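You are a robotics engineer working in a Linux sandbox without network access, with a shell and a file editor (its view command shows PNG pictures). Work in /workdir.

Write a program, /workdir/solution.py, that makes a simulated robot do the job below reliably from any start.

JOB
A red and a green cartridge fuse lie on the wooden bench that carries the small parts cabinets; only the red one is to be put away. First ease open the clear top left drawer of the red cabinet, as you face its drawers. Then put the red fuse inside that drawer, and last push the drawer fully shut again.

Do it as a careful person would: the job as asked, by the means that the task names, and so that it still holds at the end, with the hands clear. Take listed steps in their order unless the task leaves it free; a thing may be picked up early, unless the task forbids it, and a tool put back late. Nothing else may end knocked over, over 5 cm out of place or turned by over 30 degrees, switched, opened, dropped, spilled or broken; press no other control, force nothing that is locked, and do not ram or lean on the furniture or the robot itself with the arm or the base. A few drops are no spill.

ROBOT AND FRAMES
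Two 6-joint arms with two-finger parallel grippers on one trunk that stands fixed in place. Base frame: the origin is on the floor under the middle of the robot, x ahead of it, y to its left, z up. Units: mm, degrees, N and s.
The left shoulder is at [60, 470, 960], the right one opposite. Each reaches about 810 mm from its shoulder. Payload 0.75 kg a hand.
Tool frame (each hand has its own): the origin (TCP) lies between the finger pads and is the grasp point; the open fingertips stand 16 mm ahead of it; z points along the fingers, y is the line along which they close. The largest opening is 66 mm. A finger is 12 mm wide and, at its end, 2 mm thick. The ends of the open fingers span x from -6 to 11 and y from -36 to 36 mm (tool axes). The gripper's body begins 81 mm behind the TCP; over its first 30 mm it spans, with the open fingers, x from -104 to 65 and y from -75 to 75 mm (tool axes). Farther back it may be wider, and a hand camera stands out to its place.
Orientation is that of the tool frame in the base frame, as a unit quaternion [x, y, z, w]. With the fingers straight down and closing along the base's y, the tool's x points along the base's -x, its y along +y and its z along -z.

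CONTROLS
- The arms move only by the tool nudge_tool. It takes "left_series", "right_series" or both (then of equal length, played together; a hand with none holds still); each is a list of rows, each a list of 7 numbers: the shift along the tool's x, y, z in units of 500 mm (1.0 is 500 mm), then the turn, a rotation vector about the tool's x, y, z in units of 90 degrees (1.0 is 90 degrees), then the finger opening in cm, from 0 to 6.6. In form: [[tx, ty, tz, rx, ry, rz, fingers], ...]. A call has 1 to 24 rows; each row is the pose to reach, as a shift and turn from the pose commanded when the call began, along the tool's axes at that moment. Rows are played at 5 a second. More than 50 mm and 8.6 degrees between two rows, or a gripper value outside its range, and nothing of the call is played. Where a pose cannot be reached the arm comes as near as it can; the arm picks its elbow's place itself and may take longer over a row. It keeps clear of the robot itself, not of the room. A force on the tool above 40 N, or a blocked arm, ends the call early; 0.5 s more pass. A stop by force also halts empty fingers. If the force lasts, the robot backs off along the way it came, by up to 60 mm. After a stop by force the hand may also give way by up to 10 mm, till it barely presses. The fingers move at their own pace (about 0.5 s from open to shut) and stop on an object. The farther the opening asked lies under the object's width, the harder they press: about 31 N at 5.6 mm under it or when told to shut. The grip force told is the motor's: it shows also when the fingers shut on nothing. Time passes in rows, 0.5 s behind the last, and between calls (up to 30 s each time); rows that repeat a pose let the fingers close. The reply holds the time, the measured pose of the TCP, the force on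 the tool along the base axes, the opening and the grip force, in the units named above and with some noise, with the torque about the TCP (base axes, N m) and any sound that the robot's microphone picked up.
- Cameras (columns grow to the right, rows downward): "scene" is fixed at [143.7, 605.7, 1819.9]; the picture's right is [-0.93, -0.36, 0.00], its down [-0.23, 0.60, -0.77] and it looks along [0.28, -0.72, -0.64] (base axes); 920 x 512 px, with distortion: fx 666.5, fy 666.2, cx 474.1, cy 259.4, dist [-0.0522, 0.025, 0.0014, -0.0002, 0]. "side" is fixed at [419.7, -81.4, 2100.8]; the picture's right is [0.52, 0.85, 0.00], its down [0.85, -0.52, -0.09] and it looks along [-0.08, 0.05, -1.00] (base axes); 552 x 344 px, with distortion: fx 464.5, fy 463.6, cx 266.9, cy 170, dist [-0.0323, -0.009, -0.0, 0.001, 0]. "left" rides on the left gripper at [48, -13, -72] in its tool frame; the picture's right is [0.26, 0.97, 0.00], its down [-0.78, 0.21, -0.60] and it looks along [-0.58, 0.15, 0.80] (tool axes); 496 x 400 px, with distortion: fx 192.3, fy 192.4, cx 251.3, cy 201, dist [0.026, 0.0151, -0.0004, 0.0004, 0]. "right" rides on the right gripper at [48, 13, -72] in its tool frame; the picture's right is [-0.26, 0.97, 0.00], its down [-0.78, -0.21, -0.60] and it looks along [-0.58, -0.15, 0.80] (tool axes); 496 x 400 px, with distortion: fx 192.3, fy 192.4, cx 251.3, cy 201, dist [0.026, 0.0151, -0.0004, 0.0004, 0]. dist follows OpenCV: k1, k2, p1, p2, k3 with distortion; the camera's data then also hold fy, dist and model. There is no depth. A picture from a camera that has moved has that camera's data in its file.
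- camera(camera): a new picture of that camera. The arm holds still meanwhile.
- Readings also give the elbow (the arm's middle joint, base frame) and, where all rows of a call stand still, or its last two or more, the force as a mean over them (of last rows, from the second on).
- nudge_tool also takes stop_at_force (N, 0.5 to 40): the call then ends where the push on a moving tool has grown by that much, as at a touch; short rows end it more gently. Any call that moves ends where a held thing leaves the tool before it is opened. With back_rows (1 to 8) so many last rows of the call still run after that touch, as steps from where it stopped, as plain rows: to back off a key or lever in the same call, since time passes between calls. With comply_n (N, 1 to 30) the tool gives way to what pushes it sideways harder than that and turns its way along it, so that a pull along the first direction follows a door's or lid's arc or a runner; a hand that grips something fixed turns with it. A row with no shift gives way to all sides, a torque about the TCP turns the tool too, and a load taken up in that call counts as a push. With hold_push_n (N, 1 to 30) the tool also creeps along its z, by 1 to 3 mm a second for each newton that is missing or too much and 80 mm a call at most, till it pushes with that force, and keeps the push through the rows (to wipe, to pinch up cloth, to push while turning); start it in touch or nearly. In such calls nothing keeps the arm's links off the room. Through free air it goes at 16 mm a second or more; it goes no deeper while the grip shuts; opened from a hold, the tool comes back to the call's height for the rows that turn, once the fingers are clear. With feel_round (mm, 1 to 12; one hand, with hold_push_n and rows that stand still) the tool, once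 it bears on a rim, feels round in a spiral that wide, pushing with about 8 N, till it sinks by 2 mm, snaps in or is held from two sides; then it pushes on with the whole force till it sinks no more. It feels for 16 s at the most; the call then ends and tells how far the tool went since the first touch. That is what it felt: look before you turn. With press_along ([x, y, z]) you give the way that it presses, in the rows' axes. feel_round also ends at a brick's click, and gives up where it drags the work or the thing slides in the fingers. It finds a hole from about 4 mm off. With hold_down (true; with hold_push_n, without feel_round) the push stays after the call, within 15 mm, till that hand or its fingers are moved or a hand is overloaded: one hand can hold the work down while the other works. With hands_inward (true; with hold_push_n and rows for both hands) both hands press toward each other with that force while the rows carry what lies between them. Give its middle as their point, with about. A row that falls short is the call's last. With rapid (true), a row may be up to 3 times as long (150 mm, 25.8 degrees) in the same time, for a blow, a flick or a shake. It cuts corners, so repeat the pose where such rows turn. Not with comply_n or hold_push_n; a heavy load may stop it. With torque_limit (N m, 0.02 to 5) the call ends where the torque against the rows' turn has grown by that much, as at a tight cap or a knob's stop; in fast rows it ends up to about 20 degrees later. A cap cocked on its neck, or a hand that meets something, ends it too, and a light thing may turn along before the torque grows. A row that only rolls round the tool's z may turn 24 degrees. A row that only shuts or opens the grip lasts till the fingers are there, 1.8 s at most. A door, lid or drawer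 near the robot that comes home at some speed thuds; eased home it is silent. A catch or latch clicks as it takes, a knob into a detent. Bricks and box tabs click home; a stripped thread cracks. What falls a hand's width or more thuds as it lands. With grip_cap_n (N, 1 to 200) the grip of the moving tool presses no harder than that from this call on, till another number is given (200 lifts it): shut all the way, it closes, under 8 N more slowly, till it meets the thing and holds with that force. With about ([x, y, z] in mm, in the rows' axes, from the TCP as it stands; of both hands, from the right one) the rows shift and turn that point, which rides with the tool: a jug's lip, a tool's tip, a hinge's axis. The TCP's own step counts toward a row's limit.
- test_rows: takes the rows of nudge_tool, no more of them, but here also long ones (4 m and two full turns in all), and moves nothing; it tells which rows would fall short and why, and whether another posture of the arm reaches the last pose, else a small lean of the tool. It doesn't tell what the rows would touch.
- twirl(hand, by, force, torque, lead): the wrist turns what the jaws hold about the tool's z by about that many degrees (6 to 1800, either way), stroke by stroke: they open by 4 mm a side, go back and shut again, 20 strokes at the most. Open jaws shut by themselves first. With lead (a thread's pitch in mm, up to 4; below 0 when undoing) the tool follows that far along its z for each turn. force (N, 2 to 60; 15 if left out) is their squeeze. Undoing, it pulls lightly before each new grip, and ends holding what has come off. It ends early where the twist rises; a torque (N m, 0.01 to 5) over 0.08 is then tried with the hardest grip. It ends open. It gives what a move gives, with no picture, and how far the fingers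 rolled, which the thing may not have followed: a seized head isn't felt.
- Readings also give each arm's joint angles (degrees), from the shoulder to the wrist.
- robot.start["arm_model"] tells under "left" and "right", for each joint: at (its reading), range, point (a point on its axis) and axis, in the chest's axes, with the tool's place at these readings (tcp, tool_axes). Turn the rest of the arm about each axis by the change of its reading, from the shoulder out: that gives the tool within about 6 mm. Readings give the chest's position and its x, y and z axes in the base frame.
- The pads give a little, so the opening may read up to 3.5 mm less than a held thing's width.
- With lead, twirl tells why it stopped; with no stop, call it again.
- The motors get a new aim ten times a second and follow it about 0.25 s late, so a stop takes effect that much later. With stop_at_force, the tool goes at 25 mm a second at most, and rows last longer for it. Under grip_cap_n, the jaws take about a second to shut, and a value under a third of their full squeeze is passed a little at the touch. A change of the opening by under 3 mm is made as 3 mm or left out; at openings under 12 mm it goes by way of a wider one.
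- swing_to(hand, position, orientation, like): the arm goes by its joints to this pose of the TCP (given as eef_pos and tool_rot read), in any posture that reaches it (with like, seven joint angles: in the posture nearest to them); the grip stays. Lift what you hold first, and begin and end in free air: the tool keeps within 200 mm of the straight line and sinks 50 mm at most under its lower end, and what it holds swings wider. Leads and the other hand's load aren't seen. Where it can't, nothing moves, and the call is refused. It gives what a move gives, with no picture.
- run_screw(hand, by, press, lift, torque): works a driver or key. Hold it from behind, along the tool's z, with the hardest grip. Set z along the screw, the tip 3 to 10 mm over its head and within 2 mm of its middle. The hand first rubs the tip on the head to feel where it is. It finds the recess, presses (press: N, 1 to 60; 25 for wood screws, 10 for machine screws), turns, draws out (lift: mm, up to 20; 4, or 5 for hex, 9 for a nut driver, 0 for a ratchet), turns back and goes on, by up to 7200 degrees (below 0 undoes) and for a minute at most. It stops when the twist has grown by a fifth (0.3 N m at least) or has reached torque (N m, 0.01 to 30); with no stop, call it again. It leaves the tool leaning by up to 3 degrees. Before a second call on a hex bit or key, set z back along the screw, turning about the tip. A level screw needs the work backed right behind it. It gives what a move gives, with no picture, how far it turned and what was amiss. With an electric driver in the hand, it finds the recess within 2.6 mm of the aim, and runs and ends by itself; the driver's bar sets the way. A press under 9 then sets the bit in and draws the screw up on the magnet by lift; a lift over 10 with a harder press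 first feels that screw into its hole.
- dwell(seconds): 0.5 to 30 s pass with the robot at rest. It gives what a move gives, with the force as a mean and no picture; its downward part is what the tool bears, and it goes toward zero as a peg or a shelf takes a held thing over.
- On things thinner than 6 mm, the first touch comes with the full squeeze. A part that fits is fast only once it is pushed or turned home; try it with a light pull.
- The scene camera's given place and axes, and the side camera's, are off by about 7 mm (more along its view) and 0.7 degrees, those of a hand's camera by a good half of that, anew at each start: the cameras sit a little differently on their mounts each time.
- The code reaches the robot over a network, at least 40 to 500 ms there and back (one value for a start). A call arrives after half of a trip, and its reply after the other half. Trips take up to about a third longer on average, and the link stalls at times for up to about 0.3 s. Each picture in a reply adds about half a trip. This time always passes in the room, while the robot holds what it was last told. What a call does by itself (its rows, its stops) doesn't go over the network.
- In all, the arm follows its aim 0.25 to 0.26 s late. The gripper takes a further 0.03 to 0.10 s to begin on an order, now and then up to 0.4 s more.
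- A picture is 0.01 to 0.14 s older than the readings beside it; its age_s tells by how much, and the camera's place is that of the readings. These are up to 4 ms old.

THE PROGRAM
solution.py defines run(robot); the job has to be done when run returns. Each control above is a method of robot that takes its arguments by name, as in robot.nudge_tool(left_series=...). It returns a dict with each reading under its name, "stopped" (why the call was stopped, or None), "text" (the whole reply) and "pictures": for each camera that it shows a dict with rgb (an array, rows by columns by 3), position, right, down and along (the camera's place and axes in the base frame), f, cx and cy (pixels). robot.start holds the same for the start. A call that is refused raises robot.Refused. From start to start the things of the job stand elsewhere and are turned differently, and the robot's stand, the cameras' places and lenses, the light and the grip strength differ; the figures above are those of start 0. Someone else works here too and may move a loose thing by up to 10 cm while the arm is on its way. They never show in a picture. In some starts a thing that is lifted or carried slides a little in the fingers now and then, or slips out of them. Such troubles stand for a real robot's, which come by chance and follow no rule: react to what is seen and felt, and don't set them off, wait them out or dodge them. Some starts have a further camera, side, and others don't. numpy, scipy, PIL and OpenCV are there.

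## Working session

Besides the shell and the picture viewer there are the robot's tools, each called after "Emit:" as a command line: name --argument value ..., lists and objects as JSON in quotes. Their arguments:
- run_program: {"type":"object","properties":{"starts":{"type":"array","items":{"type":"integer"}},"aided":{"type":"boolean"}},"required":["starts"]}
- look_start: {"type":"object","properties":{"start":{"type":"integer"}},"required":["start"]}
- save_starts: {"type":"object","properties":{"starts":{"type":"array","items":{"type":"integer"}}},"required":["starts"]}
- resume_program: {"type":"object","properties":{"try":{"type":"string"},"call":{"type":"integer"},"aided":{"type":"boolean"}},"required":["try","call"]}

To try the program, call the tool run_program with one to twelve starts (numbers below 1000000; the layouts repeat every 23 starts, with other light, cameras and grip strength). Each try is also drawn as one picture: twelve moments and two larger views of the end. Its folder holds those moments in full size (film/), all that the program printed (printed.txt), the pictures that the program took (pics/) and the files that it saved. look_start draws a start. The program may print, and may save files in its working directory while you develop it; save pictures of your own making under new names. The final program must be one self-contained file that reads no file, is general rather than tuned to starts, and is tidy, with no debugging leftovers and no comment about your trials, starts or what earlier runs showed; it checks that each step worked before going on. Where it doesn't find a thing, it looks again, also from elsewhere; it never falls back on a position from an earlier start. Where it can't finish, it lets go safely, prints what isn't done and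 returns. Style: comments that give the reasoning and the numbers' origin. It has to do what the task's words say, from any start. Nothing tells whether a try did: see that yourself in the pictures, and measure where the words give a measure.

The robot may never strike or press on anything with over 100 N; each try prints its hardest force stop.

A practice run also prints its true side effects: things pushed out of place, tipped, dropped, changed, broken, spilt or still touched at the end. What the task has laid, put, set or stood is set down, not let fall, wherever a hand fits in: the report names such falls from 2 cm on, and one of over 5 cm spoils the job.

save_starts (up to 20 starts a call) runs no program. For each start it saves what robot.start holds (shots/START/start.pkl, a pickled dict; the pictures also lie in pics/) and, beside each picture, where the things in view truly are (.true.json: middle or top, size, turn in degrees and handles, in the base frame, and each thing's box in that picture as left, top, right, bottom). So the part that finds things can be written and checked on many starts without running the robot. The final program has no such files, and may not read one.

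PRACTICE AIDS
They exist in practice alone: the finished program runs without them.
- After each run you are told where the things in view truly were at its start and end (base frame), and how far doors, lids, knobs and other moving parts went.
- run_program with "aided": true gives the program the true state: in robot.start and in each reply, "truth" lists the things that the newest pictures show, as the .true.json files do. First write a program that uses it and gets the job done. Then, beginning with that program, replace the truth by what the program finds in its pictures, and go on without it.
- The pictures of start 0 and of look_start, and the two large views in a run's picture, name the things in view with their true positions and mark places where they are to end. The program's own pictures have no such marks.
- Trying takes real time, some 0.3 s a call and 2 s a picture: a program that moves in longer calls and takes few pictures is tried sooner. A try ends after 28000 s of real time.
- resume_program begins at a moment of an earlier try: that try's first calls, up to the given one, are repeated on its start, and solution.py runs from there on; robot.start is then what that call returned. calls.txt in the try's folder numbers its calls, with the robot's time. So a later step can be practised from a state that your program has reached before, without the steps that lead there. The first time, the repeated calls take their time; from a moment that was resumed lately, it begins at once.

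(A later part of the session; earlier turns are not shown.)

```bash
cd /workdir; ls; ls dev; wc -l dev/p*.py solution.py; cat dev/build.sh; cat dev/p0_debug.py
```

```text
__pycache__
dev
dev_v1
dev_v2
mock1.txt
pics
runs
shots
solution.py
start0
summ.py
summ2.py
v
an1.py
an2.py
an3.py
an4.py
an5.py
build.sh
common.py
e1.py
e10.py
e11.py
e12.py
e13.py
e14.py
e15.py
e16.py
e17.py
e18.py
e2.py
e3.py
e4.py
ed.py
kin.py
lib0.py
m1.txt
m2.txt
mock.py
p0_debug.py
p1_base.py
p2_vision.py
p3_arm.py
p4_plan.py
p5_job.py
show.py
show2.py
show3.py
sum.py
t1.py
t10.py
t11.py
t12.py
t13.py
t14.py
t15.py
t2.py
t3.py
t4.py
t5.py
t6.py
t7.py
t8.py
t9.py
vis0.py
x1.py
    53 dev/p0_debug.py
   263 dev/p1_base.py
   319 dev/p2_vision.py
   379 dev/p3_arm.py
   205 dev/p4_plan.py
   393 dev/p5_job.py
  1612 solution.py
  3224 total
#!/bin/bash
cd /workdir/dev
if [ "$1" = final ]; then cat p1_base.py p2_vision.py p3_arm.py p4_plan.py p5_job.py | grep -v '#DEBUG' > ../solution.py
else cat p1_base.py p0_debug.py p2_vision.py p3_arm.py p4_plan.py p5_job.py > ../solution.py; fi
python -m py_compile ../solution.py && wc -l ../solution.py
import pickle  #DEBUG
NO_SIDE = False  #DEBUG
LAST, FITS, LOG, VERBOSE = [], [], [], [True]  #DEBUG
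def say(*a):  #DEBUG
    import numpy  #DEBUG
    numpy.set_printoptions(precision=1, suppress=True, linewidth=200, legacy="1.25")  #DEBUG
    if VERBOSE[0] == "file":  #DEBUG
        with open("debug.txt", "a") as f: print(*a, file=f)  #DEBUG
    elif VERBOSE[0]: print(*a)  #DEBUG
def debug_look(arm, view, before, fit):  #DEBUG
    now = arm.pose()  #DEBUG
    LOG.append(dict(kind="look", arm=arm.name, reading=arm.reading, state=arm.state, cov=arm.cov, lens=arm.lens, lens_axes=arm.lens_axes, n=fit[2] if fit else 0, width=arm.width, travel=arm.room.travel, rgb=view.rgb.astype("uint8"), focus=view.focus, centre=view.centre, dist=view.dist, place=view.place, axes=view.axes, pose=now, before=before))  #DEBUG
    say("  look", sum(e["kind"] == "look" for e in LOG) - 1, arm.name, fit[2] if fit else None, "at", now[0], "jump", now[0] - before[0], rotvec(now[1] @ before[1].T) / DEG, "off", arm.state[:6] / DEG)  #DEBUG
def debug_move(arm, way, touch, missed):  #DEBUG
    LOG.append(dict(kind="move", arm=arm.name, goal=arm.aim, way=way, touch=touch, reading=arm.reading, trim=arm.trim.copy(), missed=missed, held=arm.held is not None))  #DEBUG
    if touch or np.linalg.norm(missed) > 3: say("    move", "T" if touch else "", arm.pose()[0], "err", -missed, "trim", arm.trim, way[:3], "F", arm.force, "bend %.0f" % (arm.reading[2] / DEG))  #DEBUG
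def debug_route(arm, effort, gaps, bends, path):  #DEBUG
    say("    route", effort, "gaps %.0f %.0f %.0f" % (gaps[0], gaps.min(), gaps[-1]), "bend %.0f" % (abs(bends).max() / DEG), "dq", (path[-1] - path[0]) / DEG, "minx %.0f" % (arm.link.forward(path)[0][:, 0].min() + arm.state[6]))  #DEBUG
def debug_plan(arm, stance, cost, gap, strain, fall):  #DEBUG
    say("  drawer plan", arm.name, stance[:3], stance[3:] / DEG, "cost %.0f gap %.1f strain %.1f fall %.1f" % (cost, gap, strain, fall))  #DEBUG

TEST = None  #DEBUG
def debug_test(job):  #DEBUG
    if not TEST: return  #DEBUG
    rng = np.random.default_rng(int(job.robot.start["pictures"]["scene"]["position"][0] * 100) % 100000)  #DEBUG
    for _ in range(6):  #DEBUG
        arm, grasp, for_drawer = job.seek_fuse()  #DEBUG
        job.use(arm)  #DEBUG
        if not job.pick(arm, grasp, for_drawer): continue  #DEBUG
        if for_drawer: break  #DEBUG
        job.put_on_bench(arm)  #DEBUG
    if TEST == "upright":  #DEBUG
        lean = np.arctan(arm.held.axis[2] / arm.held.axis[0]) - 90 * DEG  #DEBUG
        x = rng.choice([-32, -60, -110])  #DEBUG
        for _ in range(200):  #DEBUG
            y = rng.uniform(-150, 150)  #DEBUG
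            angles = lattice((0, 355, 72), (0, 0, 1), (0, 0, 1)) * DEG + [0, lean, 0]  #DEBUG
            st = resting(arm.held, np.tile([x, y], (72, 1)), angles, BENCH_Z)[0]  #DEBUG
            st[:, 2] -= 7  #DEBUG
            cost, ok = bench_cost(arm, st, arm.shape(PICK_OPENING, 32))  #DEBUG
            if ok.any(): break  #DEBUG
            x -= 1  #DEBUG
        st = st[np.where(ok, cost, 1e9).argmin()]  #DEBUG
        say("TEST stand at", x, y, st[3:] / DEG)  #DEBUG
        arm.go(back_off(st, 90)); arm.look(); arm.go(back_off(st, HOVER)); job.land(arm, st); arm.grip(PICK_OPENING); job.rise(arm, st)  #DEBUG
    else:  #DEBUG
        path = arm.route(arm.joints(plan_drawer(arm, arm.held)[0][-1])[0])  #DEBUG
        path = np.array(sum((arm.rows_between(a, b, 10) for a, b in zip([arm.reading + arm.state[:6], *path], path)), []))  #DEBUG
        z = arm.link.forward(path)[0][:, 2] + arm.state[8]  #DEBUG
        arm.move(path[:np.argmax(z > rng.uniform(-120, 30)) + 1][::-3][::-1])  #DEBUG
        say("TEST drop at", arm.pose()[0])  #DEBUG
        arm.grip(30)  #DEBUG
    job.fuse = None  #DEBUG
```

```bash
cd /workdir/dev; cat p1_base.py
```

```text
"""Put the red cartridge fuse into the top left drawer of the red cabinet.

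The arms are soft and their readings are off by millimetres and degrees, while the
fingers fit into the drawer with only a few millimetres to spare. So all work is
planned in the bench frame, which is fixed to the red cabinet, and a hand finds
its true pose in that frame by fitting the grid of drawers in its own picture.

Bench frame: the origin is in the cabinet's front face, behind the drawer's pull tab;
x points into the cabinet, y to the left, z up. Lengths are in mm, angles in radians.
"""
import cv2
import numpy as np
from scipy.ndimage import map_coordinates
from scipy.optimize import least_squares
from scipy.spatial.transform import Rotation

DEG = np.pi / 180
RNG = np.random.default_rng(0)

# The furniture, measured in pictures that were rectified on the grid of drawers.
PITCH_Y, PITCH_Z = 97.0, 73.0           # from one drawer to the next
CELL_Y, CELL_TOP, CELL_BOTTOM = 45.0, 28.0, -37.0   # a drawer's opening in the frame
CABINET_LOW = np.array([0.0, -344.0, -263.0])       # the red cabinet's corners
CABINET_HIGH = np.array([158.0, 53.0, 37.0])
YELLOW_Y = 450.0                        # the yellow twin is bolted down this far left
BENCH_Z, BENCH_FRONT, BENCH_RIGHT, BENCH_LEFT = -263.0, -190.0, -395.0, 557.0
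BENCH_HEIGHT = 860.0                    # of its top over the floor
DRAWER_FRONT = -3.0                     # a shut drawer stands proud of the frame
TAB_DEPTH, TAB_HALF = 17.0, 29.0        # its pull tab, a level plate 2.6 thick
DRAWER_HALF, DRAWER_WALL = 44.0, 2.5
DRAWER_FLOOR, DRAWER_RIM, DRAWER_TRAVEL = -32.0, 27.0, 125.0
FUSE_HALF, FUSE_RADIUS = 38.0, 10.0     # over the brass caps
BODY_HALF, BODY_RADIUS = 26.7, 8.5      # the coloured part between them

# The hand (tool frame), measured in side views. Each row is a section of a finger:
# z, least x, greatest x, and its thickness outward from half the opening.
FINGER = np.array([[16, -2, 8, 1.5], [0, -7.5, 12, 8], [-20, -14, 20, 16],
                   [-40, -20, 34, 24], [-50, -21, 34, 26], [-78, -17, 27, 26]])
TIP = np.array([3.0, 0.0, 16.0])        # midway between the fingertips
WIDE_OPEN = 66.0


class Trouble(Exception):
    """A step that could not be done."""


# ---------------------------------------------------------------- small tools

def unit(v):
    v = np.asarray(v, float)
    return v / np.maximum(np.linalg.norm(v, axis=-1, keepdims=True), 1e-9)


def turn(axis, angle):
    """Rotation matrices about x, y or z (axis 0, 1, 2) for an array of angles."""
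    angle = np.asarray(angle, float)
    i, j = (axis + 1) % 3, (axis + 2) % 3
    m = np.zeros(angle.shape + (3, 3))
    m[..., axis, axis] = 1
    m[..., i, i] = m[..., j, j] = np.cos(angle)
    m[..., j, i] = np.sin(angle)
    m[..., i, j] = -np.sin(angle)
    return m


def flip(m):
    return np.swapaxes(m, -1, -2)


def apply(m, v):
    return (m @ np.asarray(v, float)[..., None])[..., 0]


def rotvec(m):
    return Rotation.from_matrix(m).as_rotvec()


def matrix(v):
    return Rotation.from_rotvec(v).as_matrix()


def lack(value, wanted):
    """By how much a value falls short."""
    return np.maximum(wanted - value, 0)


def lattice(*sides):
    """All points of a regular grid; each side is (first, last, count)."""
    grids = np.meshgrid(*[np.linspace(*side) for side in sides])
    return np.stack(grids, -1).reshape(-1, len(sides))


def search(score, start, spread, rounds, keep=20):
    """Maximise score(candidates, scale) by sampling ever closer round the best ones.

    spread holds standard deviations, or is a Cholesky factor; rounds lists
    (number of samples, share of the spread). Returns the best and its score.
    """
    best = np.atleast_2d(np.asarray(start, float))
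    spread = np.asarray(spread, float)
    spread = np.diag(spread) if spread.ndim == 1 else spread
    for count, scale in rounds:
        steps = scale * RNG.normal(size=(count, best.shape[1])) @ spread.T
        tried = np.r_[best, best[RNG.integers(len(best), size=count)] + steps]
        values = np.concatenate([score(part, scale) for part in
                                 np.array_split(tried, 1 + len(tried) // 1000)])
        best = tried[np.argsort(-values)[:keep]]
    return best[0], float(values.max())


# ---------------------------------------------------------------- kinematics

class Linkage:
    """An arm as waist, shoulder, elbow and a roll-pitch-roll wrist, in closed form.

    Poses are measured from the shoulder, along the base's axes. With all angles zero
    the arm lies stretched along x. Only the posture with the elbow up and the wrist
    pitched down is used, so that no path crosses the wrist's singularity.
    """
    TOOL = np.array([[0, 0, 1], [0, 1, 0], [-1, 0, 0]], float)

    def __init__(self, start, name):
        model = start["arm_model"][name]
        real = [0, 1, 3, 4, 5, 6]       # the third of the seven joints is rigid
        chest = np.array(start["chest axes"], float).T
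        points = np.array(model["point"])[real] @ chest.T
        axes = np.array(model["axis"])[real] @ chest.T
        tcp = chest @ model["tcp"]
        self.shoulder = points[1] + start["chest position"]
        self.upper, self.fore, self.hand = np.linalg.norm(
            [points[2] - points[1], points[4] - points[2], tcp - points[4]], axis=1)
        tool = chest @ np.array(model["tool_axes"]).T
        q = self.inverse(tcp - points[1], tool)[0]
        side = turn(2, q[0])[:, 1]
        own = np.array([[0, 0, 1], side, side, points[4] - points[2], side, tool[:, 2]])
        sign = np.sign((own * axes).sum(1))[:, None]
        room = (np.array(model["range"]) - np.array(model["at"])[:, None])[real] * DEG
        self.low, self.high = np.sort(q[:, None] + sign * room, axis=1).T
        self.low[2], self.low[4] = 0.0, 5 * DEG

    def forward(self, q):
        """TCP, tool axes, elbow and wrist for joint angles (..., 6)."""
        waist = turn(2, q[..., 0])
        fore = waist @ turn(1, q[..., 1] + q[..., 2])
        elbow = self.upper * (waist @ turn(1, q[..., 1]))[..., 0]
        wrist = elbow + self.fore * fore[..., 0]
        axes = fore @ turn(0, q[..., 3]) @ turn(1, q[..., 4]) @ turn(0, q[..., 5]) @ self.TOOL
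        return wrist + self.hand * axes[..., 2], axes, elbow, wrist

    def inverse(self, tcp, axes):
        """Joint angles, and how much farther the wrist could reach (below 0: too far)."""
        wrist = tcp - self.hand * axes[..., 2]
        far = np.linalg.norm(wrist, axis=-1)
        a, b = self.upper, self.fore
        bend = np.arccos(np.clip((far ** 2 - a * a - b * b) / (2 * a * b), -1, 1))
        waist = np.arctan2(wrist[..., 1], wrist[..., 0])
        lift = -np.arcsin(wrist[..., 2] / far) - np.arctan2(b * np.sin(bend), a + b * np.cos(bend))
        m = flip(turn(2, waist) @ turn(1, lift + bend)) @ axes @ self.TOOL.T
        q = np.stack([waist, lift, bend, np.arctan2(m[..., 1, 0], -m[..., 2, 0]),
                      np.arccos(np.clip(m[..., 0, 0], -1, 1)),
                      np.arctan2(m[..., 0, 1], m[..., 0, 2])], -1)
        return q, a + b - far

    def slack(self, q):
        """The least distance of any joint but the elbow from its limits."""
        return np.delete(np.minimum(q - self.low, self.high - q), 2, axis=-1).min(-1)


# ---------------------------------------------------------------- obstacles

def hand_balls(name, opening, spacing):
    """The hand as balls (x, y, z, radius) in the tool frame.

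    The edges of the fingers and of the rail they run on are strings of points, with
    the given spacing.
    """
    z = np.linspace(16, -78, int(94 / spacing) + 2)
    low, high, thick = (np.interp(-z, -FINGER[:, 0], FINGER[:, k]) for k in (1, 2, 3))
    balls = [np.c_[x, side * (opening / 2 + thick), z, 0 * z]
             for x in (low, high) for side in (-1, 1)]
    y = np.linspace(-75, 75, int(150 / spacing) + 2)
    balls += [np.c_[x + 0 * y, y, 0 * y - 78, 0 * y] for x in (-20, 26)]
    balls.append([[x, side * 75, -100, 0] for x in (-20, 33) for side in (-1, 1)])
    lens = 13 if name == "right" else -13
    balls.append([[55, lens, -82, 15], [38, lens, -88, 9]])            # the camera in use
    balls.append([[x, side * 8, z, 21] for x, z in ((-90, -120), (-72, -126))
                  for side in (-1, 1)] + [[-45, 0, -126, 14]])         # the large camera
    balls.append([[-3, 0, z, 36] for z in (-122, -150, -178, -205)])   # motor and wrist
    return np.vstack(balls)


def box(x, y, z):
    return np.array([x, y, z], float).T


class Room:
    """What the arms must keep off, as boxes in the bench frame, and the green fuse."""

    def __init__(self):
        self.travel = 0.0       # how far the drawer stands out
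        self.green = None       # the green fuse, once it has been seen

    def walls(self, hollow):
        """The cabinets and the drawer: as its walls if hollow, else as a solid block."""
        front, inner = -self.travel, DRAWER_HALF - DRAWER_WALL
        tab, tall = front - TAB_DEPTH, (DRAWER_FLOOR - 3, DRAWER_RIM)
        cabinets = box((0, 330), (CABINET_LOW[1], CABINET_HIGH[1] + YELLOW_Y),
                       (BENCH_Z, CABINET_HIGH[2]))
        if hollow:
            # The walls are thickened outward, so that none fits between two balls.
            return [cabinets, box((tab, front + DRAWER_WALL), (-60, 60), tall),
                    box((tab, 0), (inner, 60), tall), box((tab, 0), (-60, -inner), tall)]
        all_tabs = box((-TAB_DEPTH, 0), (-3 * PITCH_Y - TAB_HALF, YELLOW_Y + TAB_HALF),
                       (-3 * PITCH_Z - 2, 2))
        return [cabinets, all_tabs,
                box((front + DRAWER_FRONT, 0), (-DRAWER_HALF, DRAWER_HALF), tall),
                box((tab, front), (-TAB_HALF, TAB_HALF), (-2, 2))]


# The bench's level is kept everywhere: the arms' stand is nearly as high.
BENCH = box((-2000, 2000), (-2000, 2000), (-2000, BENCH_Z))


def gap_to_box(points, radii, block):
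    """The least gap between balls (..., n, 3) and a box; below 0 inside it."""
    out = [np.maximum(np.float32(a) - points[..., k], points[..., k] - np.float32(b))
           for k, (a, b) in enumerate(block.T)]
    deep = np.minimum(np.maximum(np.maximum(out[0], out[1]), out[2]), 0)
    return (np.sqrt(sum(np.maximum(d, 0) ** 2 for d in out)) + deep - radii).min(-1)


def gap_to_fuse(points, radii, fuse):
    """The least gap between balls (..., n, 3) and a fuse that lies on the bench."""
    if fuse is None:
        return np.full(points.shape[:-2], 1000.0)
    offset = points - fuse.middle
    along = np.clip(offset @ fuse.axis, 4 - FUSE_HALF, FUSE_HALF - 4)
    apart = np.linalg.norm(offset - along[..., None] * fuse.axis, axis=-1)
    return (apart - FUSE_RADIUS - 1 - radii).min(-1)


class Fuse:
    """A fuse's middle, the direction of its length, and how well it matched its picture."""

    def __init__(self, middle, axis, match=0.0):
        self.middle, self.axis, self.match = np.asarray(middle, float), unit(axis), match

    @classmethod  #DEBUG
    def on_bench(cls, x, y, yaw):  #DEBUG
        return cls([x, y, BENCH_Z + FUSE_RADIUS], [np.cos(yaw), np.sin(yaw), 0])  #DEBUG
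    @property
    def upright(self):
        return abs(self.axis[2]) > 0.7

    @property
    def yaw(self):
        return np.arctan2(self.axis[1], self.axis[0])

    def balls(self):
        along = np.linspace(3 - FUSE_HALF, FUSE_HALF - 3, 8)[:, None]
        return np.c_[self.middle + along * self.axis, np.full(8, FUSE_RADIUS)]
```

```bash
cd /workdir/dev; cat p2_vision.py
```

```text
# ---------------------------------------------------------------- seeing

class View:
    """A picture, its lens, and its camera's pose (place, axes) in some frame."""

    def __init__(self, picture):
        self.rgb = np.asarray(picture["rgb"])[..., :3].astype(np.float32)
        self.place = np.array(picture["position"], float)
        self.axes = Rotation.from_matrix(np.column_stack(
            [picture["right"], picture["down"], picture["along"]])).as_matrix()
        self.focus = (picture["f"], picture.get("fy", picture["f"]))
        self.centre = (picture["cx"], picture["cy"])
        self.dist = np.array(picture.get("dist", np.zeros(5)), float)
        r, g, b = np.moveaxis(cv2.GaussianBlur(self.rgb, (0, 0), 0.6), -1, 0)
        top = np.maximum(np.maximum(r, g), b) + 25      # 25 keeps dark noise colourless
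        # Wood, brass and yellow have more green than blue, which counts against red.
        self.red = (r - g - np.maximum(g - b, 0)) / top
        self.green = (g - np.maximum(r, b)) / top
        self.yellow = (np.minimum(r, g) - b) / top
        self.warm = (r - b) / top                       # both cabinets' paint

    def pixels(self, local):
        """Pixels of points in the camera's own axes, and which are in the picture."""
        depth = np.maximum(local[..., 2], 1)
        x, y = local[..., 0] / depth, local[..., 1] / depth
        rr = np.minimum(x * x + y * y, 3.5)
        k1, k2, p1, p2, k3 = self.dist
        radial = 1 + rr * (k1 + rr * (k2 + rr * k3))
        u = self.centre[0] + self.focus[0] * (x * radial + 2 * p1 * x * y + p2 * (rr + 2 * x * x))
        v = self.centre[1] + self.focus[1] * (y * radial + 2 * p2 * x * y + p1 * (rr + 2 * y * y))
        rows, columns = self.red.shape
        seen = (depth > 10) & (rr < 3.5) & (u > 1) & (u < columns - 2) & (v > 1) & (v < rows - 2)
        return np.stack([u, v], -1), seen

    def project(self, points, place=None, axes=None):
        if place is None:
            place, axes = self.place, self.axes
        return self.pixels((points - place[..., None, :]) @ axes)

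    def sample(self, image, points, place=None, axes=None):
        """An image's values at the points (0 outside it), and which points are in it."""
        uv, seen = self.project(points, place, axes)
        at = np.where(seen[..., None], uv + 0.5, 0).astype(int)
        return image[at[..., 1], at[..., 0]] * seen, seen


def smooth_at(image, uv):
    return map_coordinates(image, [uv[..., 1], uv[..., 0]], order=1, mode="nearest")


def step(value, low, high):
    return np.clip((value - low) / (high - low), 0, 1)


def sight_lines(block, place, points):
    """Whether the sight lines from place through the points meet a box, and where:
    0 is at the place and 1 at the point."""
    ray = points - place[..., None, :]
    ray = np.where(np.abs(ray) < 1e-6, 1e-6, ray)
    a, b = ((corner - place)[..., None, :] / ray for corner in block)
    enter, leave = np.minimum(a, b).max(-1), np.maximum(a, b).min(-1)
    return (enter < leave) & (leave > 0), enter


def cell_outlines(shift):
    """Points on the outlines of a cabinet's 16 openings, and the normals into the frame."""
    outline = [((0, y, z), (0, 0, n)) for y in np.linspace(-36, 36, 5)
               for z, n in ((CELL_TOP, 1), (CELL_BOTTOM, -1))]
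    outline += [((0, n * CELL_Y, z), (0, n, 0)) for n in (1, -1)
                for z in np.linspace(CELL_BOTTOM + 9, CELL_TOP - 9, 4)]
    points, normals = np.array(outline, float).swapaxes(0, 1)
    cells = np.array([(0, shift - PITCH_Y * j, -PITCH_Z * i) for i in range(4) for j in range(4)])
    return (cells[:, None] + points).reshape(-1, 3), np.tile(normals, (16, 1))


RED_OUTLINES = cell_outlines(0.0)
BOTH_OUTLINES = tuple(map(np.vstack, zip(RED_OUTLINES, cell_outlines(YELLOW_Y))))


def cabinet_score(view, place, axes):
    """How well the red cabinet's shape fits a picture, for many poses of the camera."""
    low, high = CABINET_LOW, CABINET_HIGH
    red = step(view.red, 0.2, 0.4)
    near_red = cv2.dilate(red, np.ones((3, 3), np.uint8))
    across, deep = (low[1] + 8, high[1] - 8, 9), (8, high[0] - 8, 4)
    tall = (low[2] + 8, high[2] - 8, 5)
    points, normals = (a[::7] for a in RED_OUTLINES)
    faces = [(red, lattice(deep, across, (high[2], high[2], 1)), place[:, 2] > high[2]),
             (red, lattice(deep, (high[1], high[1], 1), tall), place[:, 1] > high[1]),
             (red, lattice(deep, (low[1], low[1], 1), tall), place[:, 1] < low[1]),
             (near_red, points + 3.5 * normals, place[:, 0] < 0),
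             (-red, points - 22 * normals, place[:, 0] < 0)]
    total = sum(view.sample(image, spots, place, axes)[0].sum(-1) * facing
                for image, spots, facing in faces)
    # Points 12 mm outside the box's edges must not be red, unless the box is in line.
    shell = lattice(*[(a - 12, b + 12, n) for a, b, n in zip(low, high, (4, 7, 5))])
    shell = shell[((shell < low) | (shell > high)).sum(1) > 1]
    in_line = sight_lines((low, high), place, shell)[0]
    return total - 1.5 * (view.sample(red, shell, place, axes)[0] * ~in_line).sum(-1)


def fit_grid(view, pose_of, mean, cov):
    """Fit the drawers' openings in a picture.

    pose_of maps states to the camera's (place, axes) in the bench frame; mean and cov
    say what is known of the state. Returns the new mean and cov and the number of
    edge points that fit, or None where too little of the grid is seen.
    """
    root = np.linalg.cholesky(cov)
    points, normals = BOTH_OUTLINES
    near = view.project(points, *pose_of(mean))[1]
    if near.sum() < 30:
        return None
    # Coarse: the bars lie on paint and the drawers beside them don't. Paint is warmer
    # than its surroundings, which also tells it from the evenly warm wood.
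    paint = (view.warm > 0.38) & (view.warm - cv2.erode(view.warm, np.ones((9, 9), np.uint8)) > 0.25)
    away = cv2.distanceTransform((~paint).astype(np.uint8), cv2.DIST_L2, 3)
    some = np.flatnonzero(near)[::max(1, int(near.sum()) // 90)]
    bars, cells = points[some] + 3.5 * normals[some], points[some] - 20 * normals[some]

    def score(states, scale):
        closeness = np.exp(-away / (2.5 + 5 * scale))
        pose = pose_of(states)
        bar, bar_seen = view.sample(closeness, bars, *pose)
        cell, cell_seen = view.sample(closeness, cells, *pose)
        unlikely = (np.linalg.solve(root, (states - mean).T) ** 2).sum(0)
        return ((bar - cell) * (bar_seen & cell_seen)).sum(1) - 0.2 * unlikely

    state = search(score, mean, root, ((4000, 1.0), (2000, 0.3), (1500, 0.12)), keep=40)[0]

    # Fine: find the step from drawer to paint across each outline, and fit to those.
    for reach in (5.0, 3.5, 2.5):
        pose = pose_of(state)
        uv, seen = view.project(points, *pose)
        along = view.project(points + np.cross(normals, [1, 0, 0]), *pose)[0] - uv
        outward = view.project(points + normals, *pose)[0] - uv
        across = unit(along[:, ::-1] * [1, -1])
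        per_mm = (across * outward).sum(1)
        across *= np.sign(per_mm)[:, None]
        offsets = np.arange(-reach - 1, reach + 1.01, 0.25)
        profile = smooth_at(view.warm, uv[:, None] + across[:, None] * offsets[:, None])
        rise = profile[:, 8:] - profile[:, :-8]
        peak, each = rise.argmax(1), np.arange(len(uv))
        # Where the 7 mm bars are under 2 px wide, their two edges melt into one.
        good = (seen & (np.abs(per_mm) > 0.28) & (peak > 0) & (peak < rise.shape[1] - 1)
                & (rise[each, peak] > 0.15) & (profile[each, peak + 8] > 0.33))
        if good.sum() < 25:
            return None
        found = (uv + across * offsets[peak + 4, None])[good]
        spots, across = points[good], across[good]

        def misfit(z):
            off = ((view.project(spots, *pose_of(mean + root @ z))[0] - found) * across).sum(1)
            # Cauchy loss; neighbouring points err alike, so each counts as 1 px of noise.
            return np.r_[np.sign(off) * 0.7 * np.sqrt(np.log1p((off / 0.7) ** 2)), z]

        fit = least_squares(misfit, np.linalg.solve(root, state - mean), method="lm")
        state = mean + root @ fit.x
    fitting = int((np.abs(fit.fun[:len(spots)]) < 0.75).sum())
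    if fitting < max(25, 0.6 * len(spots)):
        return None
    return state, root @ np.linalg.inv(fit.jac.T @ fit.jac) @ root.T, fitting


def finger_outline(opening):
    """Points on the fingertips' outline as the hand's camera sees it, and its directions."""
    edges = [((8, 0.3, 16), (-2, 0, 16), 5), ((-2, 0, 16), (-12.3, 2.9, -14), 12),
             ((8, 1.8, 16), (12.1, 10, -4), 10)]
    points, directions = [], []
    for side in (1, -1):
        for a, b, count in edges:
            a, b = ((np.array(end) + [0, opening / 2, 0]) * [1, side, 1] for end in (a, b))
            points += [a + (b - a) * (k + 0.5) / count for k in range(count)]
            directions += [unit(b - a)] * count
    return np.array(points), np.array(directions)


def fit_mount(shots, place, axes):
    """The hand camera's true place in the tool frame, from the dark fingertips' outline.

    shots lists (view, opening); place and axes are the given mount. The given place is
    off by about 4 mm; the error of the axes (0.4 degrees) is under 1 mm at the tips.
    """
    prepared = []
    for view, opening in shots:
        points, directions = finger_outline(opening)
        uv = view.project(points, place, axes)[0]
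        across = unit((view.project(points + directions, place, axes)[0] - uv)[:, ::-1] * [1, -1])
        middles = np.repeat([half.mean(0) for half in np.split(uv, 2)], len(uv) // 2, axis=0)
        across *= np.sign(((uv - middles) * across).sum(1))[:, None]
        light = np.log(cv2.GaussianBlur(view.rgb.max(2), (0, 0), 1.0) + 20)
        prepared.append((view, points, across, light))

    def score(places, scale):
        total = 0
        for view, points, across, light in prepared:
            uv, gap = view.project(points, places, axes)[0], (0.8 + 2.2 * scale) * across
            total += np.clip(smooth_at(light, uv + gap) - smooth_at(light, uv - gap), -0.1, 0.5).mean(1)
        return total

    return search(score, place, [5, 5, 5], ((5000, 1.0), (1200, 0.25), (600, 0.08)))[0]


def find_cabinet(views):
    """The bench frame in the base frame, as (origin, yaw), or None."""
    def score(poses, _):
        origin = np.c_[poses[:, :2], np.full(len(poses), BENCH_HEIGHT - BENCH_Z)]
        back = turn(2, -poses[:, 2])
        return sum(cabinet_score(view, apply(back, view.place - origin), back @ view.axes)
                   for view in views)

    # Anywhere within the arms' reach, with the drawers more or less toward the robot.
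    seeds = np.array([(x, y, yaw) for x in range(300, 900, 25) for y in range(-700, 701, 25)
                      for yaw in np.arange(-2, 3) * 15 * DEG])
    (x, y, yaw), value = search(score, seeds, [15, 15, 6 * DEG],
                                ((0, 1.0), (1500, 1.0), (1000, 0.3), (500, 0.1)))
    if value < 25:
        return None
    return np.array([x, y, BENCH_HEIGHT - BENCH_Z]), yaw


def fuse_axes(states):
    """The direction of a fuse whose state is (x, y, z, yaw, pitch)."""
    yaw, pitch = states[..., 3], states[..., 4]
    return np.stack([np.cos(pitch) * np.cos(yaw), np.cos(pitch) * np.sin(yaw), np.sin(pitch)], -1)


def fit_fuse(view, paint, seeds, sigma, place=None, axes=None):
    """Fit a fuse's coloured body; returns the Fuse, or None where no fuse fits.

    paint tells from 0 to 1 how much each pixel has the body's colour. seeds are first
    guesses of the state; sigma says how far from their mean it may well lie.
    """
    if place is None:
        place, axes = view.place, view.axes
    brass = step(view.yellow, 0.25, 0.45)
    # The white label covers the middle 30 mm, so the colour is sought beside it.
    along, ends, across = (-23, -20, -17, 17, 20, 23), (-1, 1), (-5, 0, 5)

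    def evidence(states, scale):
        middle, axis = states[:, None, :3], fuse_axes(states)[:, None]
        side = unit(np.cross(axis, middle - place))
        toward = np.cross(axis, side)
        # The outline is probed just inside and just outside: 1.2 px, or more at first.
        pixel = np.linalg.norm(states[0, :3] - place) / view.focus[0]
        margin = min(1.2 * pixel + 3 * scale, 4.5)

        def mean_on(image, spots):
            s, t = np.array(spots, float).T[..., None]
            rise = np.sqrt(np.maximum(BODY_RADIUS ** 2 - t * t, 0))
            uv, seen = view.project(middle + s * axis + t * side + rise * toward, place, axes)
            return (smooth_at(image, uv) * seen).mean(1)

        inside, outside = (mean_on(paint, [(s, e * (BODY_RADIUS + m)) for s in along for e in ends]
                                   + [(e * (BODY_HALF + m), t) for t in across for e in ends])
                           for m in (-margin, margin))
        caps = mean_on(brass, [(e * (BODY_HALF + 5), t) for t in across for e in ends])
        return inside - outside, caps

    def score(states, scale):
        body, caps = evidence(states, scale)
        return body + 0.2 * caps - 0.02 * (((states - seeds.mean(0)) / sigma) ** 2).sum(1)

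    spread = np.minimum(sigma, [7, 7, 7, 12 * DEG, 12 * DEG])
    state, match = search(score, seeds, spread,
                          ((0, 1.0), (1200, 1.0), (800, 0.4), (600, 0.15), (400, 0.06)))
    fuse = Fuse(state[:3], fuse_axes(state), match)
    body, caps = evidence(state[None], 0.5)
    whole = view.project(fuse.balls()[:, :3], place, axes)[1].all()
    LAST.append((round(float(body[0]), 2), round(float(caps[0]), 2), bool(whole))); FITS.append(fuse)  #DEBUG
    # A half hidden fuse scores 0.5, and a bar of the red cabinet has no brass at its ends.
    return fuse if whole and body[0] > 0.55 and caps[0] > 0.15 else None


def paint_of(view, colour):
    """The ramps lie halfway between the wood's value and the fuse's."""
    return step(view.red, 0.12, 0.42) if colour == "red" else step(view.green, -0.02, 0.15)


def find_resting(view, colour, xs, ys, floor, upright=False):
    """A fuse that lies level on a floor or stands on it, its middle in the ranges xs and ys."""
    paint = paint_of(view, colour)
    z, pitch = (floor + FUSE_HALF, 90 * DEG) if upright else (floor + FUSE_RADIUS, 0)
    spots = lattice(*[(a, b, int((b - a) / 5) + 1) for a, b in (xs, ys)], (z, z, 1))
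    # The label may cover an upright fuse's middle, so it is probed over and under that.
    probes = spots + np.array([0, 0, 20 * upright]) * [[[1]], [[-1]]]
    spots = spots[view.sample(paint, probes)[0].max(0) > 0.5]
    if floor == BENCH_Z:
        # Red in line with the cabinet is its paint, unless a fuse stands in front of it.
        in_line, at = sight_lines((CABINET_LOW - 5, CABINET_HIGH + 5), view.place, spots)
        spots = spots[~in_line | (upright & (at > 1))]
    if len(spots) < 5:
        return None
    seeds = np.array([[*spot, yaw, pitch] for spot in spots[::1 + len(spots) // 500]
                      for yaw in np.arange(1 if upright else 8) * np.pi / 8])
    return fit_fuse(view, paint, seeds, np.array([1e4, 1e4, 6, 1e4, 0.5 * DEG]))


def find_on_bench(view, colour):
    """A fuse on the bench. The red one may stand on its end if it has fallen."""
    area = (BENCH_FRONT - 20, -10), (BENCH_RIGHT, BENCH_LEFT), BENCH_Z
    fits = [find_resting(view, colour, *area, upright)
            for upright in ((False, True) if colour == "red" else (False,))]
    # Seen at a slant, an upright fuse looks like one that lies farther off. A fit that
    # reaches into the cabinet by more than a camera's error of 12 mm can't be right.
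    fits = [fuse for fuse in fits if fuse and gap_to_box(
        fuse.balls()[:, :3], FUSE_RADIUS, np.array([CABINET_LOW, CABINET_HIGH])) > -12]
    return max(fits, key=lambda fuse: fuse.match, default=None)


def find_held(view, expected, lens, lens_axes):
    """The red fuse in the tool frame; it may have slid or swung between the fingers."""
    x, y, z = expected.axis * np.sign(expected.axis[0])
    seeds = lattice((-20, 20, 11), (0, 0, 1), (-12, 12, 7), (0, 0, 1), (-0.45, 0.45, 7))
    seeds += [*expected.middle, np.arctan2(y, x), np.arcsin(z)]
    sigma = np.array([15, 2, 10, 8 * DEG, 15 * DEG])
    return fit_fuse(view, paint_of(view, "red"), seeds, sigma, lens, lens_axes)
```

```bash
cd /workdir/dev; cat p3_arm.py
```

```text
# ---------------------------------------------------------------- an arm

# With the elbow bent less than this, the arm's height is erratic: by 6 mm at 16 degrees.
STEADY_BEND = 26 * DEG
# Under this bend the joints' friction alone reads as up to 37 N along the arm, so that
# with some noise it passes the limit of 40 N in free air.
SHAKY_BEND = 35 * DEG


def pose_at(stance):
    """TCP and tool axes of stances (x, y, z, yaw, lean, roll).

    With the angles at zero the fingers point down and the hand's camera is ahead of
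    them, along x. Lean lifts the fingers toward the heading, yaw; roll is about it.
    """
    stance = np.asarray(stance, float)
    yaw, lean, roll = np.moveaxis(stance[..., 3:], -1, 0)
    return stance[..., :3], turn(2, yaw) @ turn(0, roll) @ turn(1, -lean) @ np.diag([1, -1, -1])


def shifted(stance, by):
    by = np.asarray(by, float)
    return stance + np.concatenate([by, 0 * by], -1)


class Arm:
    """One arm: what it reads, where its hand truly is, and how it is moved."""

    # A joint that is to turn less than this is left alone: about 0.5 mm at the TCP.
    STILL = np.array([0.05, 0.05, 0.07, 0.15, 0.15, 0.3]) * DEG
    # The readings' errors: the task gives 2 to 6 degrees at the hand, but only some
    # millimetres at its tips, so most of it must lie in the wrist.
    OFFSET_SIGMA = np.array([0.6, 0.6, 0.8, 2.8, 2.0, 2.8]) * DEG

    def __init__(self, robot, name, room):
        self.robot, self.name, self.room = robot, name, room
        self.link = Linkage(robot.start, name)
        self.side = np.sign(self.link.shoulder[1])
        self.note(robot.start)
        self.home = self.reading
        # Where the joints were last sent, the command that takes them there, and the
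        # small shift of the TCP that makes up for what the model of their lag misses.
        self.aim = self.command = self.commanded_pose = None
        self.trim = np.zeros(3)
        self.opening, self.held = WIDE_OPEN, None
        # The state: true joint angles minus readings, and the shoulder's place.
        self.state, self.cov = np.r_[np.zeros(6), self.link.shoulder], None
        self.fitted_at, self.located = self.reading, False
        view = View(robot.start["pictures"][name])
        tcp, axes = self.link.forward(self.reading)[:2]
        self.given_lens = (view.place - self.link.shoulder - tcp) @ axes
        self.lens, self.lens_axes = self.given_lens, axes.T @ view.axes
        self.first_shot = view, self.width

    def note(self, reply):
        tcp = np.array(reply[self.name + "_eef_pos"]) - self.link.shoulder
        axes = Rotation.from_quat(reply[self.name + "_tool_rot"]).as_matrix()
        self.reading = self.link.inverse(tcp, axes)[0]
        self.angles = list(reply[self.name + "_joint angles"])
        self.width = reply[self.name + "_gripper_width"]

    # ------------------------------------------------------------ where it is

    def set_bench(self, origin, yaw):
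        """Work in the bench frame, which the fixed cameras give to 18 mm and 1.5 degrees."""
        x, y, z = (self.link.shoulder - origin) @ turn(2, yaw)
        self.state = np.r_[-yaw, np.zeros(5), x, y, z]
        swing = np.r_[-1, np.zeros(5), y, -x, 0] * 1.5 * DEG
        self.cov = np.diag(np.r_[self.OFFSET_SIGMA, 18, 18, 8]) ** 2 + np.outer(swing, swing)
        self.fitted_at = self.reading

    def pose(self, states=None):
        """The true TCP and tool axes in the bench frame."""
        states = self.state if states is None else states
        tcp, axes = self.link.forward(self.reading + states[..., :6])[:2]
        return tcp + states[..., 6:], axes

    def lens_pose(self, states):
        tcp, axes = self.pose(states)
        return tcp + axes @ self.lens, axes @ self.lens_axes

    def picture(self):
        """A new picture; the reading is renewed from it, since the joints creep."""
        view = View(self.robot.camera(camera=self.name)["pictures"][self.name])
        axes = view.axes @ self.lens_axes.T
        tcp = view.place - axes @ self.given_lens - self.link.shoulder
        self.reading = self.link.inverse(tcp, axes)[0]
        return view

    def learn_mount(self, view):
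        """Find the camera's true place from this picture and the start's."""
        shots = [self.first_shot, (view, self.width)]
        self.lens = fit_mount(shots, self.given_lens, self.lens_axes)

    def locate(self, view):
        """Correct the state on the grid of drawers and give the view its true pose."""
        # The errors change with posture: by up to their own size over a quarter turn.
        share = min(np.abs(self.reading - self.fitted_at).max() / (90 * DEG) + 0.05, 1)
        cov = self.cov + np.diag(np.r_[share * self.OFFSET_SIGMA, 0.5, 0.5, 0.5]) ** 2
        fit = fit_grid(view, self.lens_pose, self.state, cov)
        before = self.pose()  #DEBUG
        self.located = fit is not None
        if self.located:
            self.state, self.cov, self.fitted_at = fit[0], fit[1], self.reading
        view.place, view.axes = self.lens_pose(self.state)
        debug_look(self, view, before, fit)  #DEBUG
        return view

    def look(self):
        return self.locate(self.picture())

    def fix(self):
        """Look till the true pose is known; from farther back more drawers are in view."""
        for _ in range(4):
            view = self.look()
            if self.located:
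                return view
            tcp, axes = self.pose()
            self.move(self.link.inverse(tcp + [-20, 0, 10] - self.state[6:], axes)[0], 12)
        raise Trouble("the %s hand can't make out the drawers" % self.name)

    # ------------------------------------------------------------ what it can do

    def joints(self, stances):
        """True joint angles for stances, and their strain: 0 where all is in easy reach."""
        tcp, axes = pose_at(stances)
        q, spare = self.link.inverse(tcp - self.state[6:], axes)
        return q, lack(spare, 7) + self.cramp(q)

    def cramp(self, q):
        """By how many degrees a joint is nearer than 8 to its limit."""
        return lack(self.link.slack(q - self.state[:6]) / DEG, 8)

    def shape(self, opening, spacing):
        balls = hand_balls(self.name, opening, spacing)
        return balls if self.held is None else np.r_[balls, self.held.balls()]

    def gaps(self, q, balls, hollow=False, landing=False):
        """The gaps (..., k) from the fingers and from the rest of the arm to each obstacle.

        When landing, the fingers and what they hold may touch the bench.
        """
        tcp, axes, elbow, wrist = self.link.forward(q)
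        forearm = wrist[..., None, :] + np.linspace(0.1, 1, 6)[:, None] * (elbow - wrist)[..., None, :]
        points = np.concatenate([tcp[..., None, :] + balls[:, :3] @ flip(axes), forearm], -2)
        points = (points + self.state[6:]).astype(np.float32)
        radii = np.r_[balls[:, 3], np.full(6, 38)].astype(np.float32)
        front = np.r_[balls[:, 2] > -70, np.zeros(6, bool)]
        found = []
        for group, lands in ((front, landing), (~front, False)):
            part = points[..., group, :], radii[group]
            blocks = self.room.walls(hollow) + ([] if lands else [BENCH])
            found += [gap_to_box(*part, block) for block in blocks]
            found.append(gap_to_fuse(*part, self.room.green))
        return np.stack(found, -1)

    # ------------------------------------------------------------ moving

    def lag(self, q):
        """Each joint's sag under gravity, and half the band in which friction holds it.

        Both grow with the load. The numbers are fitted to commands and readings in free
        air, and leave about 1 mm of error at the TCP where plain commands leave 30.
        """
        _, axes, elbow, wrist = self.link.forward(q)
        lever = (self.link.upper * np.cos(q[1]) + 0.4 * self.link.fore * np.cos(q[1] + q[2])) / 1000
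        twist = np.cross(axes[:, 2], unit(wrist - elbow))[2]
        sag = np.array([0, 0.32 + 3.94 * lever, 0.41, 0.37 * twist, 0, 0])
        half = np.array([0.12, 0.53 + 2.45 * lever, 0.43, 0.15, 0.12, 0.14])
        return sag * DEG, half * DEG

    def sync(self):
        """Command the pose that the arm has: rows count from the commanded pose, which
        isn't told, and is unknown at the start and after a stop."""
        self.aim, self.trim = self.reading, np.zeros(3)
        self.command = self.aim - self.lag(self.aim)[0]
        self.commanded_pose = tcp, axes = self.link.forward(self.command)[:2]
        try:
            self.note(self.robot.swing_to(
                hand=self.name, position=(tcp + self.link.shoulder).tolist(),
                orientation=Rotation.from_matrix(axes).as_quat().tolist(), like=self.angles))
        except self.robot.Refused:
            print("  SYNC REFUSED")  #DEBUG
            self.command = self.reading
            self.commanded_pose = self.link.forward(self.reading)[:2]

    def send(self, commands):
        """Play joint commands as rows of nudge_tool; False where a call was stopped."""
        for part in np.array_split(commands, 1 + (len(commands) - 1) // 24):
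            start, start_axes = self.commanded_pose
            tcp, axes = self.link.forward(part)[:2]
            tcp += self.trim
            rows = np.c_[(tcp - start) @ start_axes / 500, rotvec(start_axes.T @ axes) / (90 * DEG),
                         np.full(len(part), self.opening / 10)]
            reply = self.robot.nudge_tool(**{self.name + "_series": rows.tolist()})
            self.note(reply)
            self.force = np.array(reply[self.name + "_contact_force"])  #DEBUG
            self.command, self.commanded_pose = part[-1], (tcp[-1], axes[-1])
            if self.width < 10:     # the fuse's body reads 15 mm or more
                if self.held is not None: print("  LOST at", self.pose()[0].round())  #DEBUG
                self.held = None
            if reply["stopped"]:
                print("  STOPPED", reply["stopped"], self.pose()[0].round())  #DEBUG
                say("  STOPPED", reply["stopped"][:70], self.pose()[0], self.force, self.reading / DEG)  #DEBUG
                self.sync()
                return False
        return True

    def rows_between(self, a, b, pace):
        """Joint rows from a to b, in steps of at most pace mm and pace / 6 degrees."""
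        tcp, axes = self.link.forward(np.linspace(a, b, 9))[:2]
        shift = np.linalg.norm(np.diff(tcp, axis=0), axis=1).max()
        spin = np.linalg.norm(rotvec(flip(axes[:-1]) @ axes[1:]), axis=1).max() / DEG
        return list(np.linspace(a, b, 2 + int(8 * max(shift, 6 * spin) / pace))[1:])

    def commands_along(self, goals, pace):
        """Joint commands that bring the readings through goals, at pace mm a row.

        Each joint's command leads by its lag, which turns over with its direction. It
        ends in the middle of the friction band, where the joint doesn't creep.
        """
        rows = [self.command]
        for goal in goals:
            way = np.sign(goal - self.aim) * (np.abs(goal - self.aim) > self.STILL)
            self.way = way  #DEBUG
            for row in self.rows_between(self.aim, goal, pace):
                sag, half = self.lag(row)
                rows.append(row - sag + way * half)
            self.aim = np.where(way == 0, self.aim, goal)
        stride = rows[-1] - rows[-2] if len(rows) > 2 else 0
        rows[-1:] = [rows[-1] - share * stride for share in (0.45, 0.15, 0, 0, 0)]     # eases in
        rows.append(self.aim - sag)
        return np.array([row for a, b in zip(rows, rows[1:]) for row in self.rows_between(a, b, 40)])

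    def move(self, path, pace=28.0, touch=False):
        """Go through true joint angles; False where something stopped that.

        What is missed in free air, that is without touch, goes into the trim.
        """
        if self.command is None:
            self.sync()
        goals = np.atleast_2d(path) - self.state[:6]
        goals[:, 2] = np.maximum(goals[:, 2], 8 * DEG)      # never quite stretched
        end = self.link.forward(goals[-1])[0]
        while True:
            loaded, before = self.held is not None, self.link.forward(self.reading)[0]
            if self.send(self.commands_along(goals, pace)):
                break
            # The way is still good where the fuse has slipped out, or where a nearly
            # straight arm was stopped while it made headway.
            headway = np.linalg.norm(end - before) - np.linalg.norm(end - self.link.forward(self.reading)[0])
            if not (loaded and self.held is None or self.reading[2] < SHAKY_BEND and headway > 1.5):
                return False
            goals = goals[np.abs(goals - self.reading).max(1).argmin():]
        missed = self.link.forward(self.aim)[0] - self.link.forward(self.reading)[0]
        debug_move(self, self.way, touch, missed)  #DEBUG
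        if not touch and self.aim[2] > STEADY_BEND:
            self.trim = np.clip(self.trim + 0.35 * missed, -5, 5)
        return True

    def follow(self, stances, pace, touch=False):
        return self.move(self.joints(np.array(stances))[0], pace, touch)

    def grip(self, opening):
        """Open or shut the fingers with the arm at rest; returns the width reached."""
        self.opening = opening
        if opening > 0:
            self.held = None
        for _ in range(2):      # a stop by force also halts the fingers
            if self.send(np.tile(self.command, (3, 1))):
                break
        return self.width

    def miss(self, stance):
        """How far the hand is from a stance; a degree counts as 1 mm, as at the fingers' root."""
        (tcp, axes), (goal, goal_axes) = self.pose(), pose_at(stance)
        return max(np.linalg.norm(tcp - goal), np.linalg.norm(rotvec(axes.T @ goal_axes)) / DEG)

    def settle(self, stance, within, pace=12.0):
        """Go straight to a stance nearby, correcting till it is met."""
        for _ in range(4):
            if self.miss(stance) < within:
                break
            if not self.follow(stance, pace):
                return False
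        return self.miss(stance) < within + 2.5

    def sink(self, stance):
        """Come down the last millimetres to a stance's height, by the shoulder alone.

        A nearly straight arm's height is erratic when shoulder and elbow work against
        each other, while the shoulder alone moves it surely.
        """
        goal = self.joints(stance)[0]
        per_mm = np.eye(6)[1] / np.linalg.norm(stance[:2] - self.state[6:8])
        for over in (6, 3, 0, -3):
            self.move(goal - over * per_mm, 5, touch=True)
            if self.pose()[0][2] < stance[2] + 2:
                return

    def feel(self, stance, direction, reach, stride):
        """Step on from a stance until something holds the hand back; returns whether it did.

        Friction hides forces under 15 N from the readings. But the arm gives by 1 mm for
        2 to 4 N, so it tells of a light touch when the hand makes less than half a stride
        and is behind by a whole one, on top of its usual error of 1 mm.
        """
        behind, before = (stride + 1) * max(STEADY_BEND / self.aim[2], 1) ** 1.5, np.inf
        for distance in np.arange(0, reach, stride):
            goal = shifted(stance, distance * np.array(direction))
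            if not self.follow(goal, 6, touch=True):
                return True
            short = (goal[:3] - self.pose()[0]) @ direction
            if short > max(behind, before + stride / 2):
                return True
            before = short
        return False

    def route(self, goal):
        """A path to true joint angles round all obstacles.

        The straight line in joint space is bent by three sine waves a joint. A fuse is
        carried over the bench, so that it can't fall to the floor if it slips.
        """
        start = self.reading + self.state[:6]
        balls = self.shape(max(self.opening, self.width), 32)
        spread = np.outer([1, 0.5, 0.25], [8, 10, 14, 12, 12, 20]).ravel() * DEG

        def paths(bends, count):
            t = np.linspace(0, 1, count + 1)[:, None]
            waves = np.sin(np.pi * t * [1, 2, 3])
            return start + t * (goal - start) + waves @ bends.reshape(-1, 3, 6)

        def score(bends, _):
            q = paths(bends, 20)
            tcp = self.link.forward(q)[0]
            cost = crowding(self.gaps(q, balls), 35)
            cost += 30 * (self.cramp(q) ** 2 + lack(q[..., 2] / DEG, 15) ** 2)
            if self.held is not None:
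                cost += 0.1 * lack(tcp[..., 0] + self.state[6], BENCH_FRONT + 50) ** 2
            # Costs count by the way gone, or it would pay to leap through an obstacle.
            gone = np.linalg.norm(np.gradient(tcp, axis=1), axis=-1) + 10
            return -(cost * gone).sum(1) / 600 - 0.02 * gone.sum(1) - 4 * ((bends / spread) ** 2).sum(1)

        for effort in (0, 1, 2, 4, 6):
            bends = np.zeros(18)
            if effort:
                rounds = [(100 * effort, scale) for scale in np.geomspace(1.0, 0.04, 11)]
                bends = search(score, bends, spread * effort ** 0.5, rounds, keep=6)[0]
            path = paths(bends, 120)[0]
            gaps = self.gaps(path, balls).min(-1)
            # The path keeps 15 mm off, except close to ends that lie nearer than that.
            near_end = np.minimum(gaps[0] + np.arange(121), gaps[-1] + np.arange(121)[::-1]) - 5
            wanted = np.minimum(near_end, 15 if effort else 35)
            if (gaps > wanted).all() and self.cramp(path).max() < 7:
                debug_route(self, effort, gaps, bends, path)  #DEBUG
                return path[::6][1:] if effort else path[-1:]
        raise Trouble("the %s arm found no free way" % self.name)

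    def travel(self, goal):
        """After a stop the hand first checks where it is, and then tries a new route."""
        for _ in range(5):
            if self.move(self.route(goal)):
                return
            self.look()
        raise Trouble("something blocks the %s arm" % self.name)

    def go(self, stance):
        self.travel(self.joints(stance)[0])

    def go_home(self):
        if np.abs(self.reading - self.home).max() > 5 * DEG:
            self.travel(self.home + self.state[:6])


def crowding(gaps, wanted):
    return (lack(gaps, wanted) ** 2).sum(-1)
```

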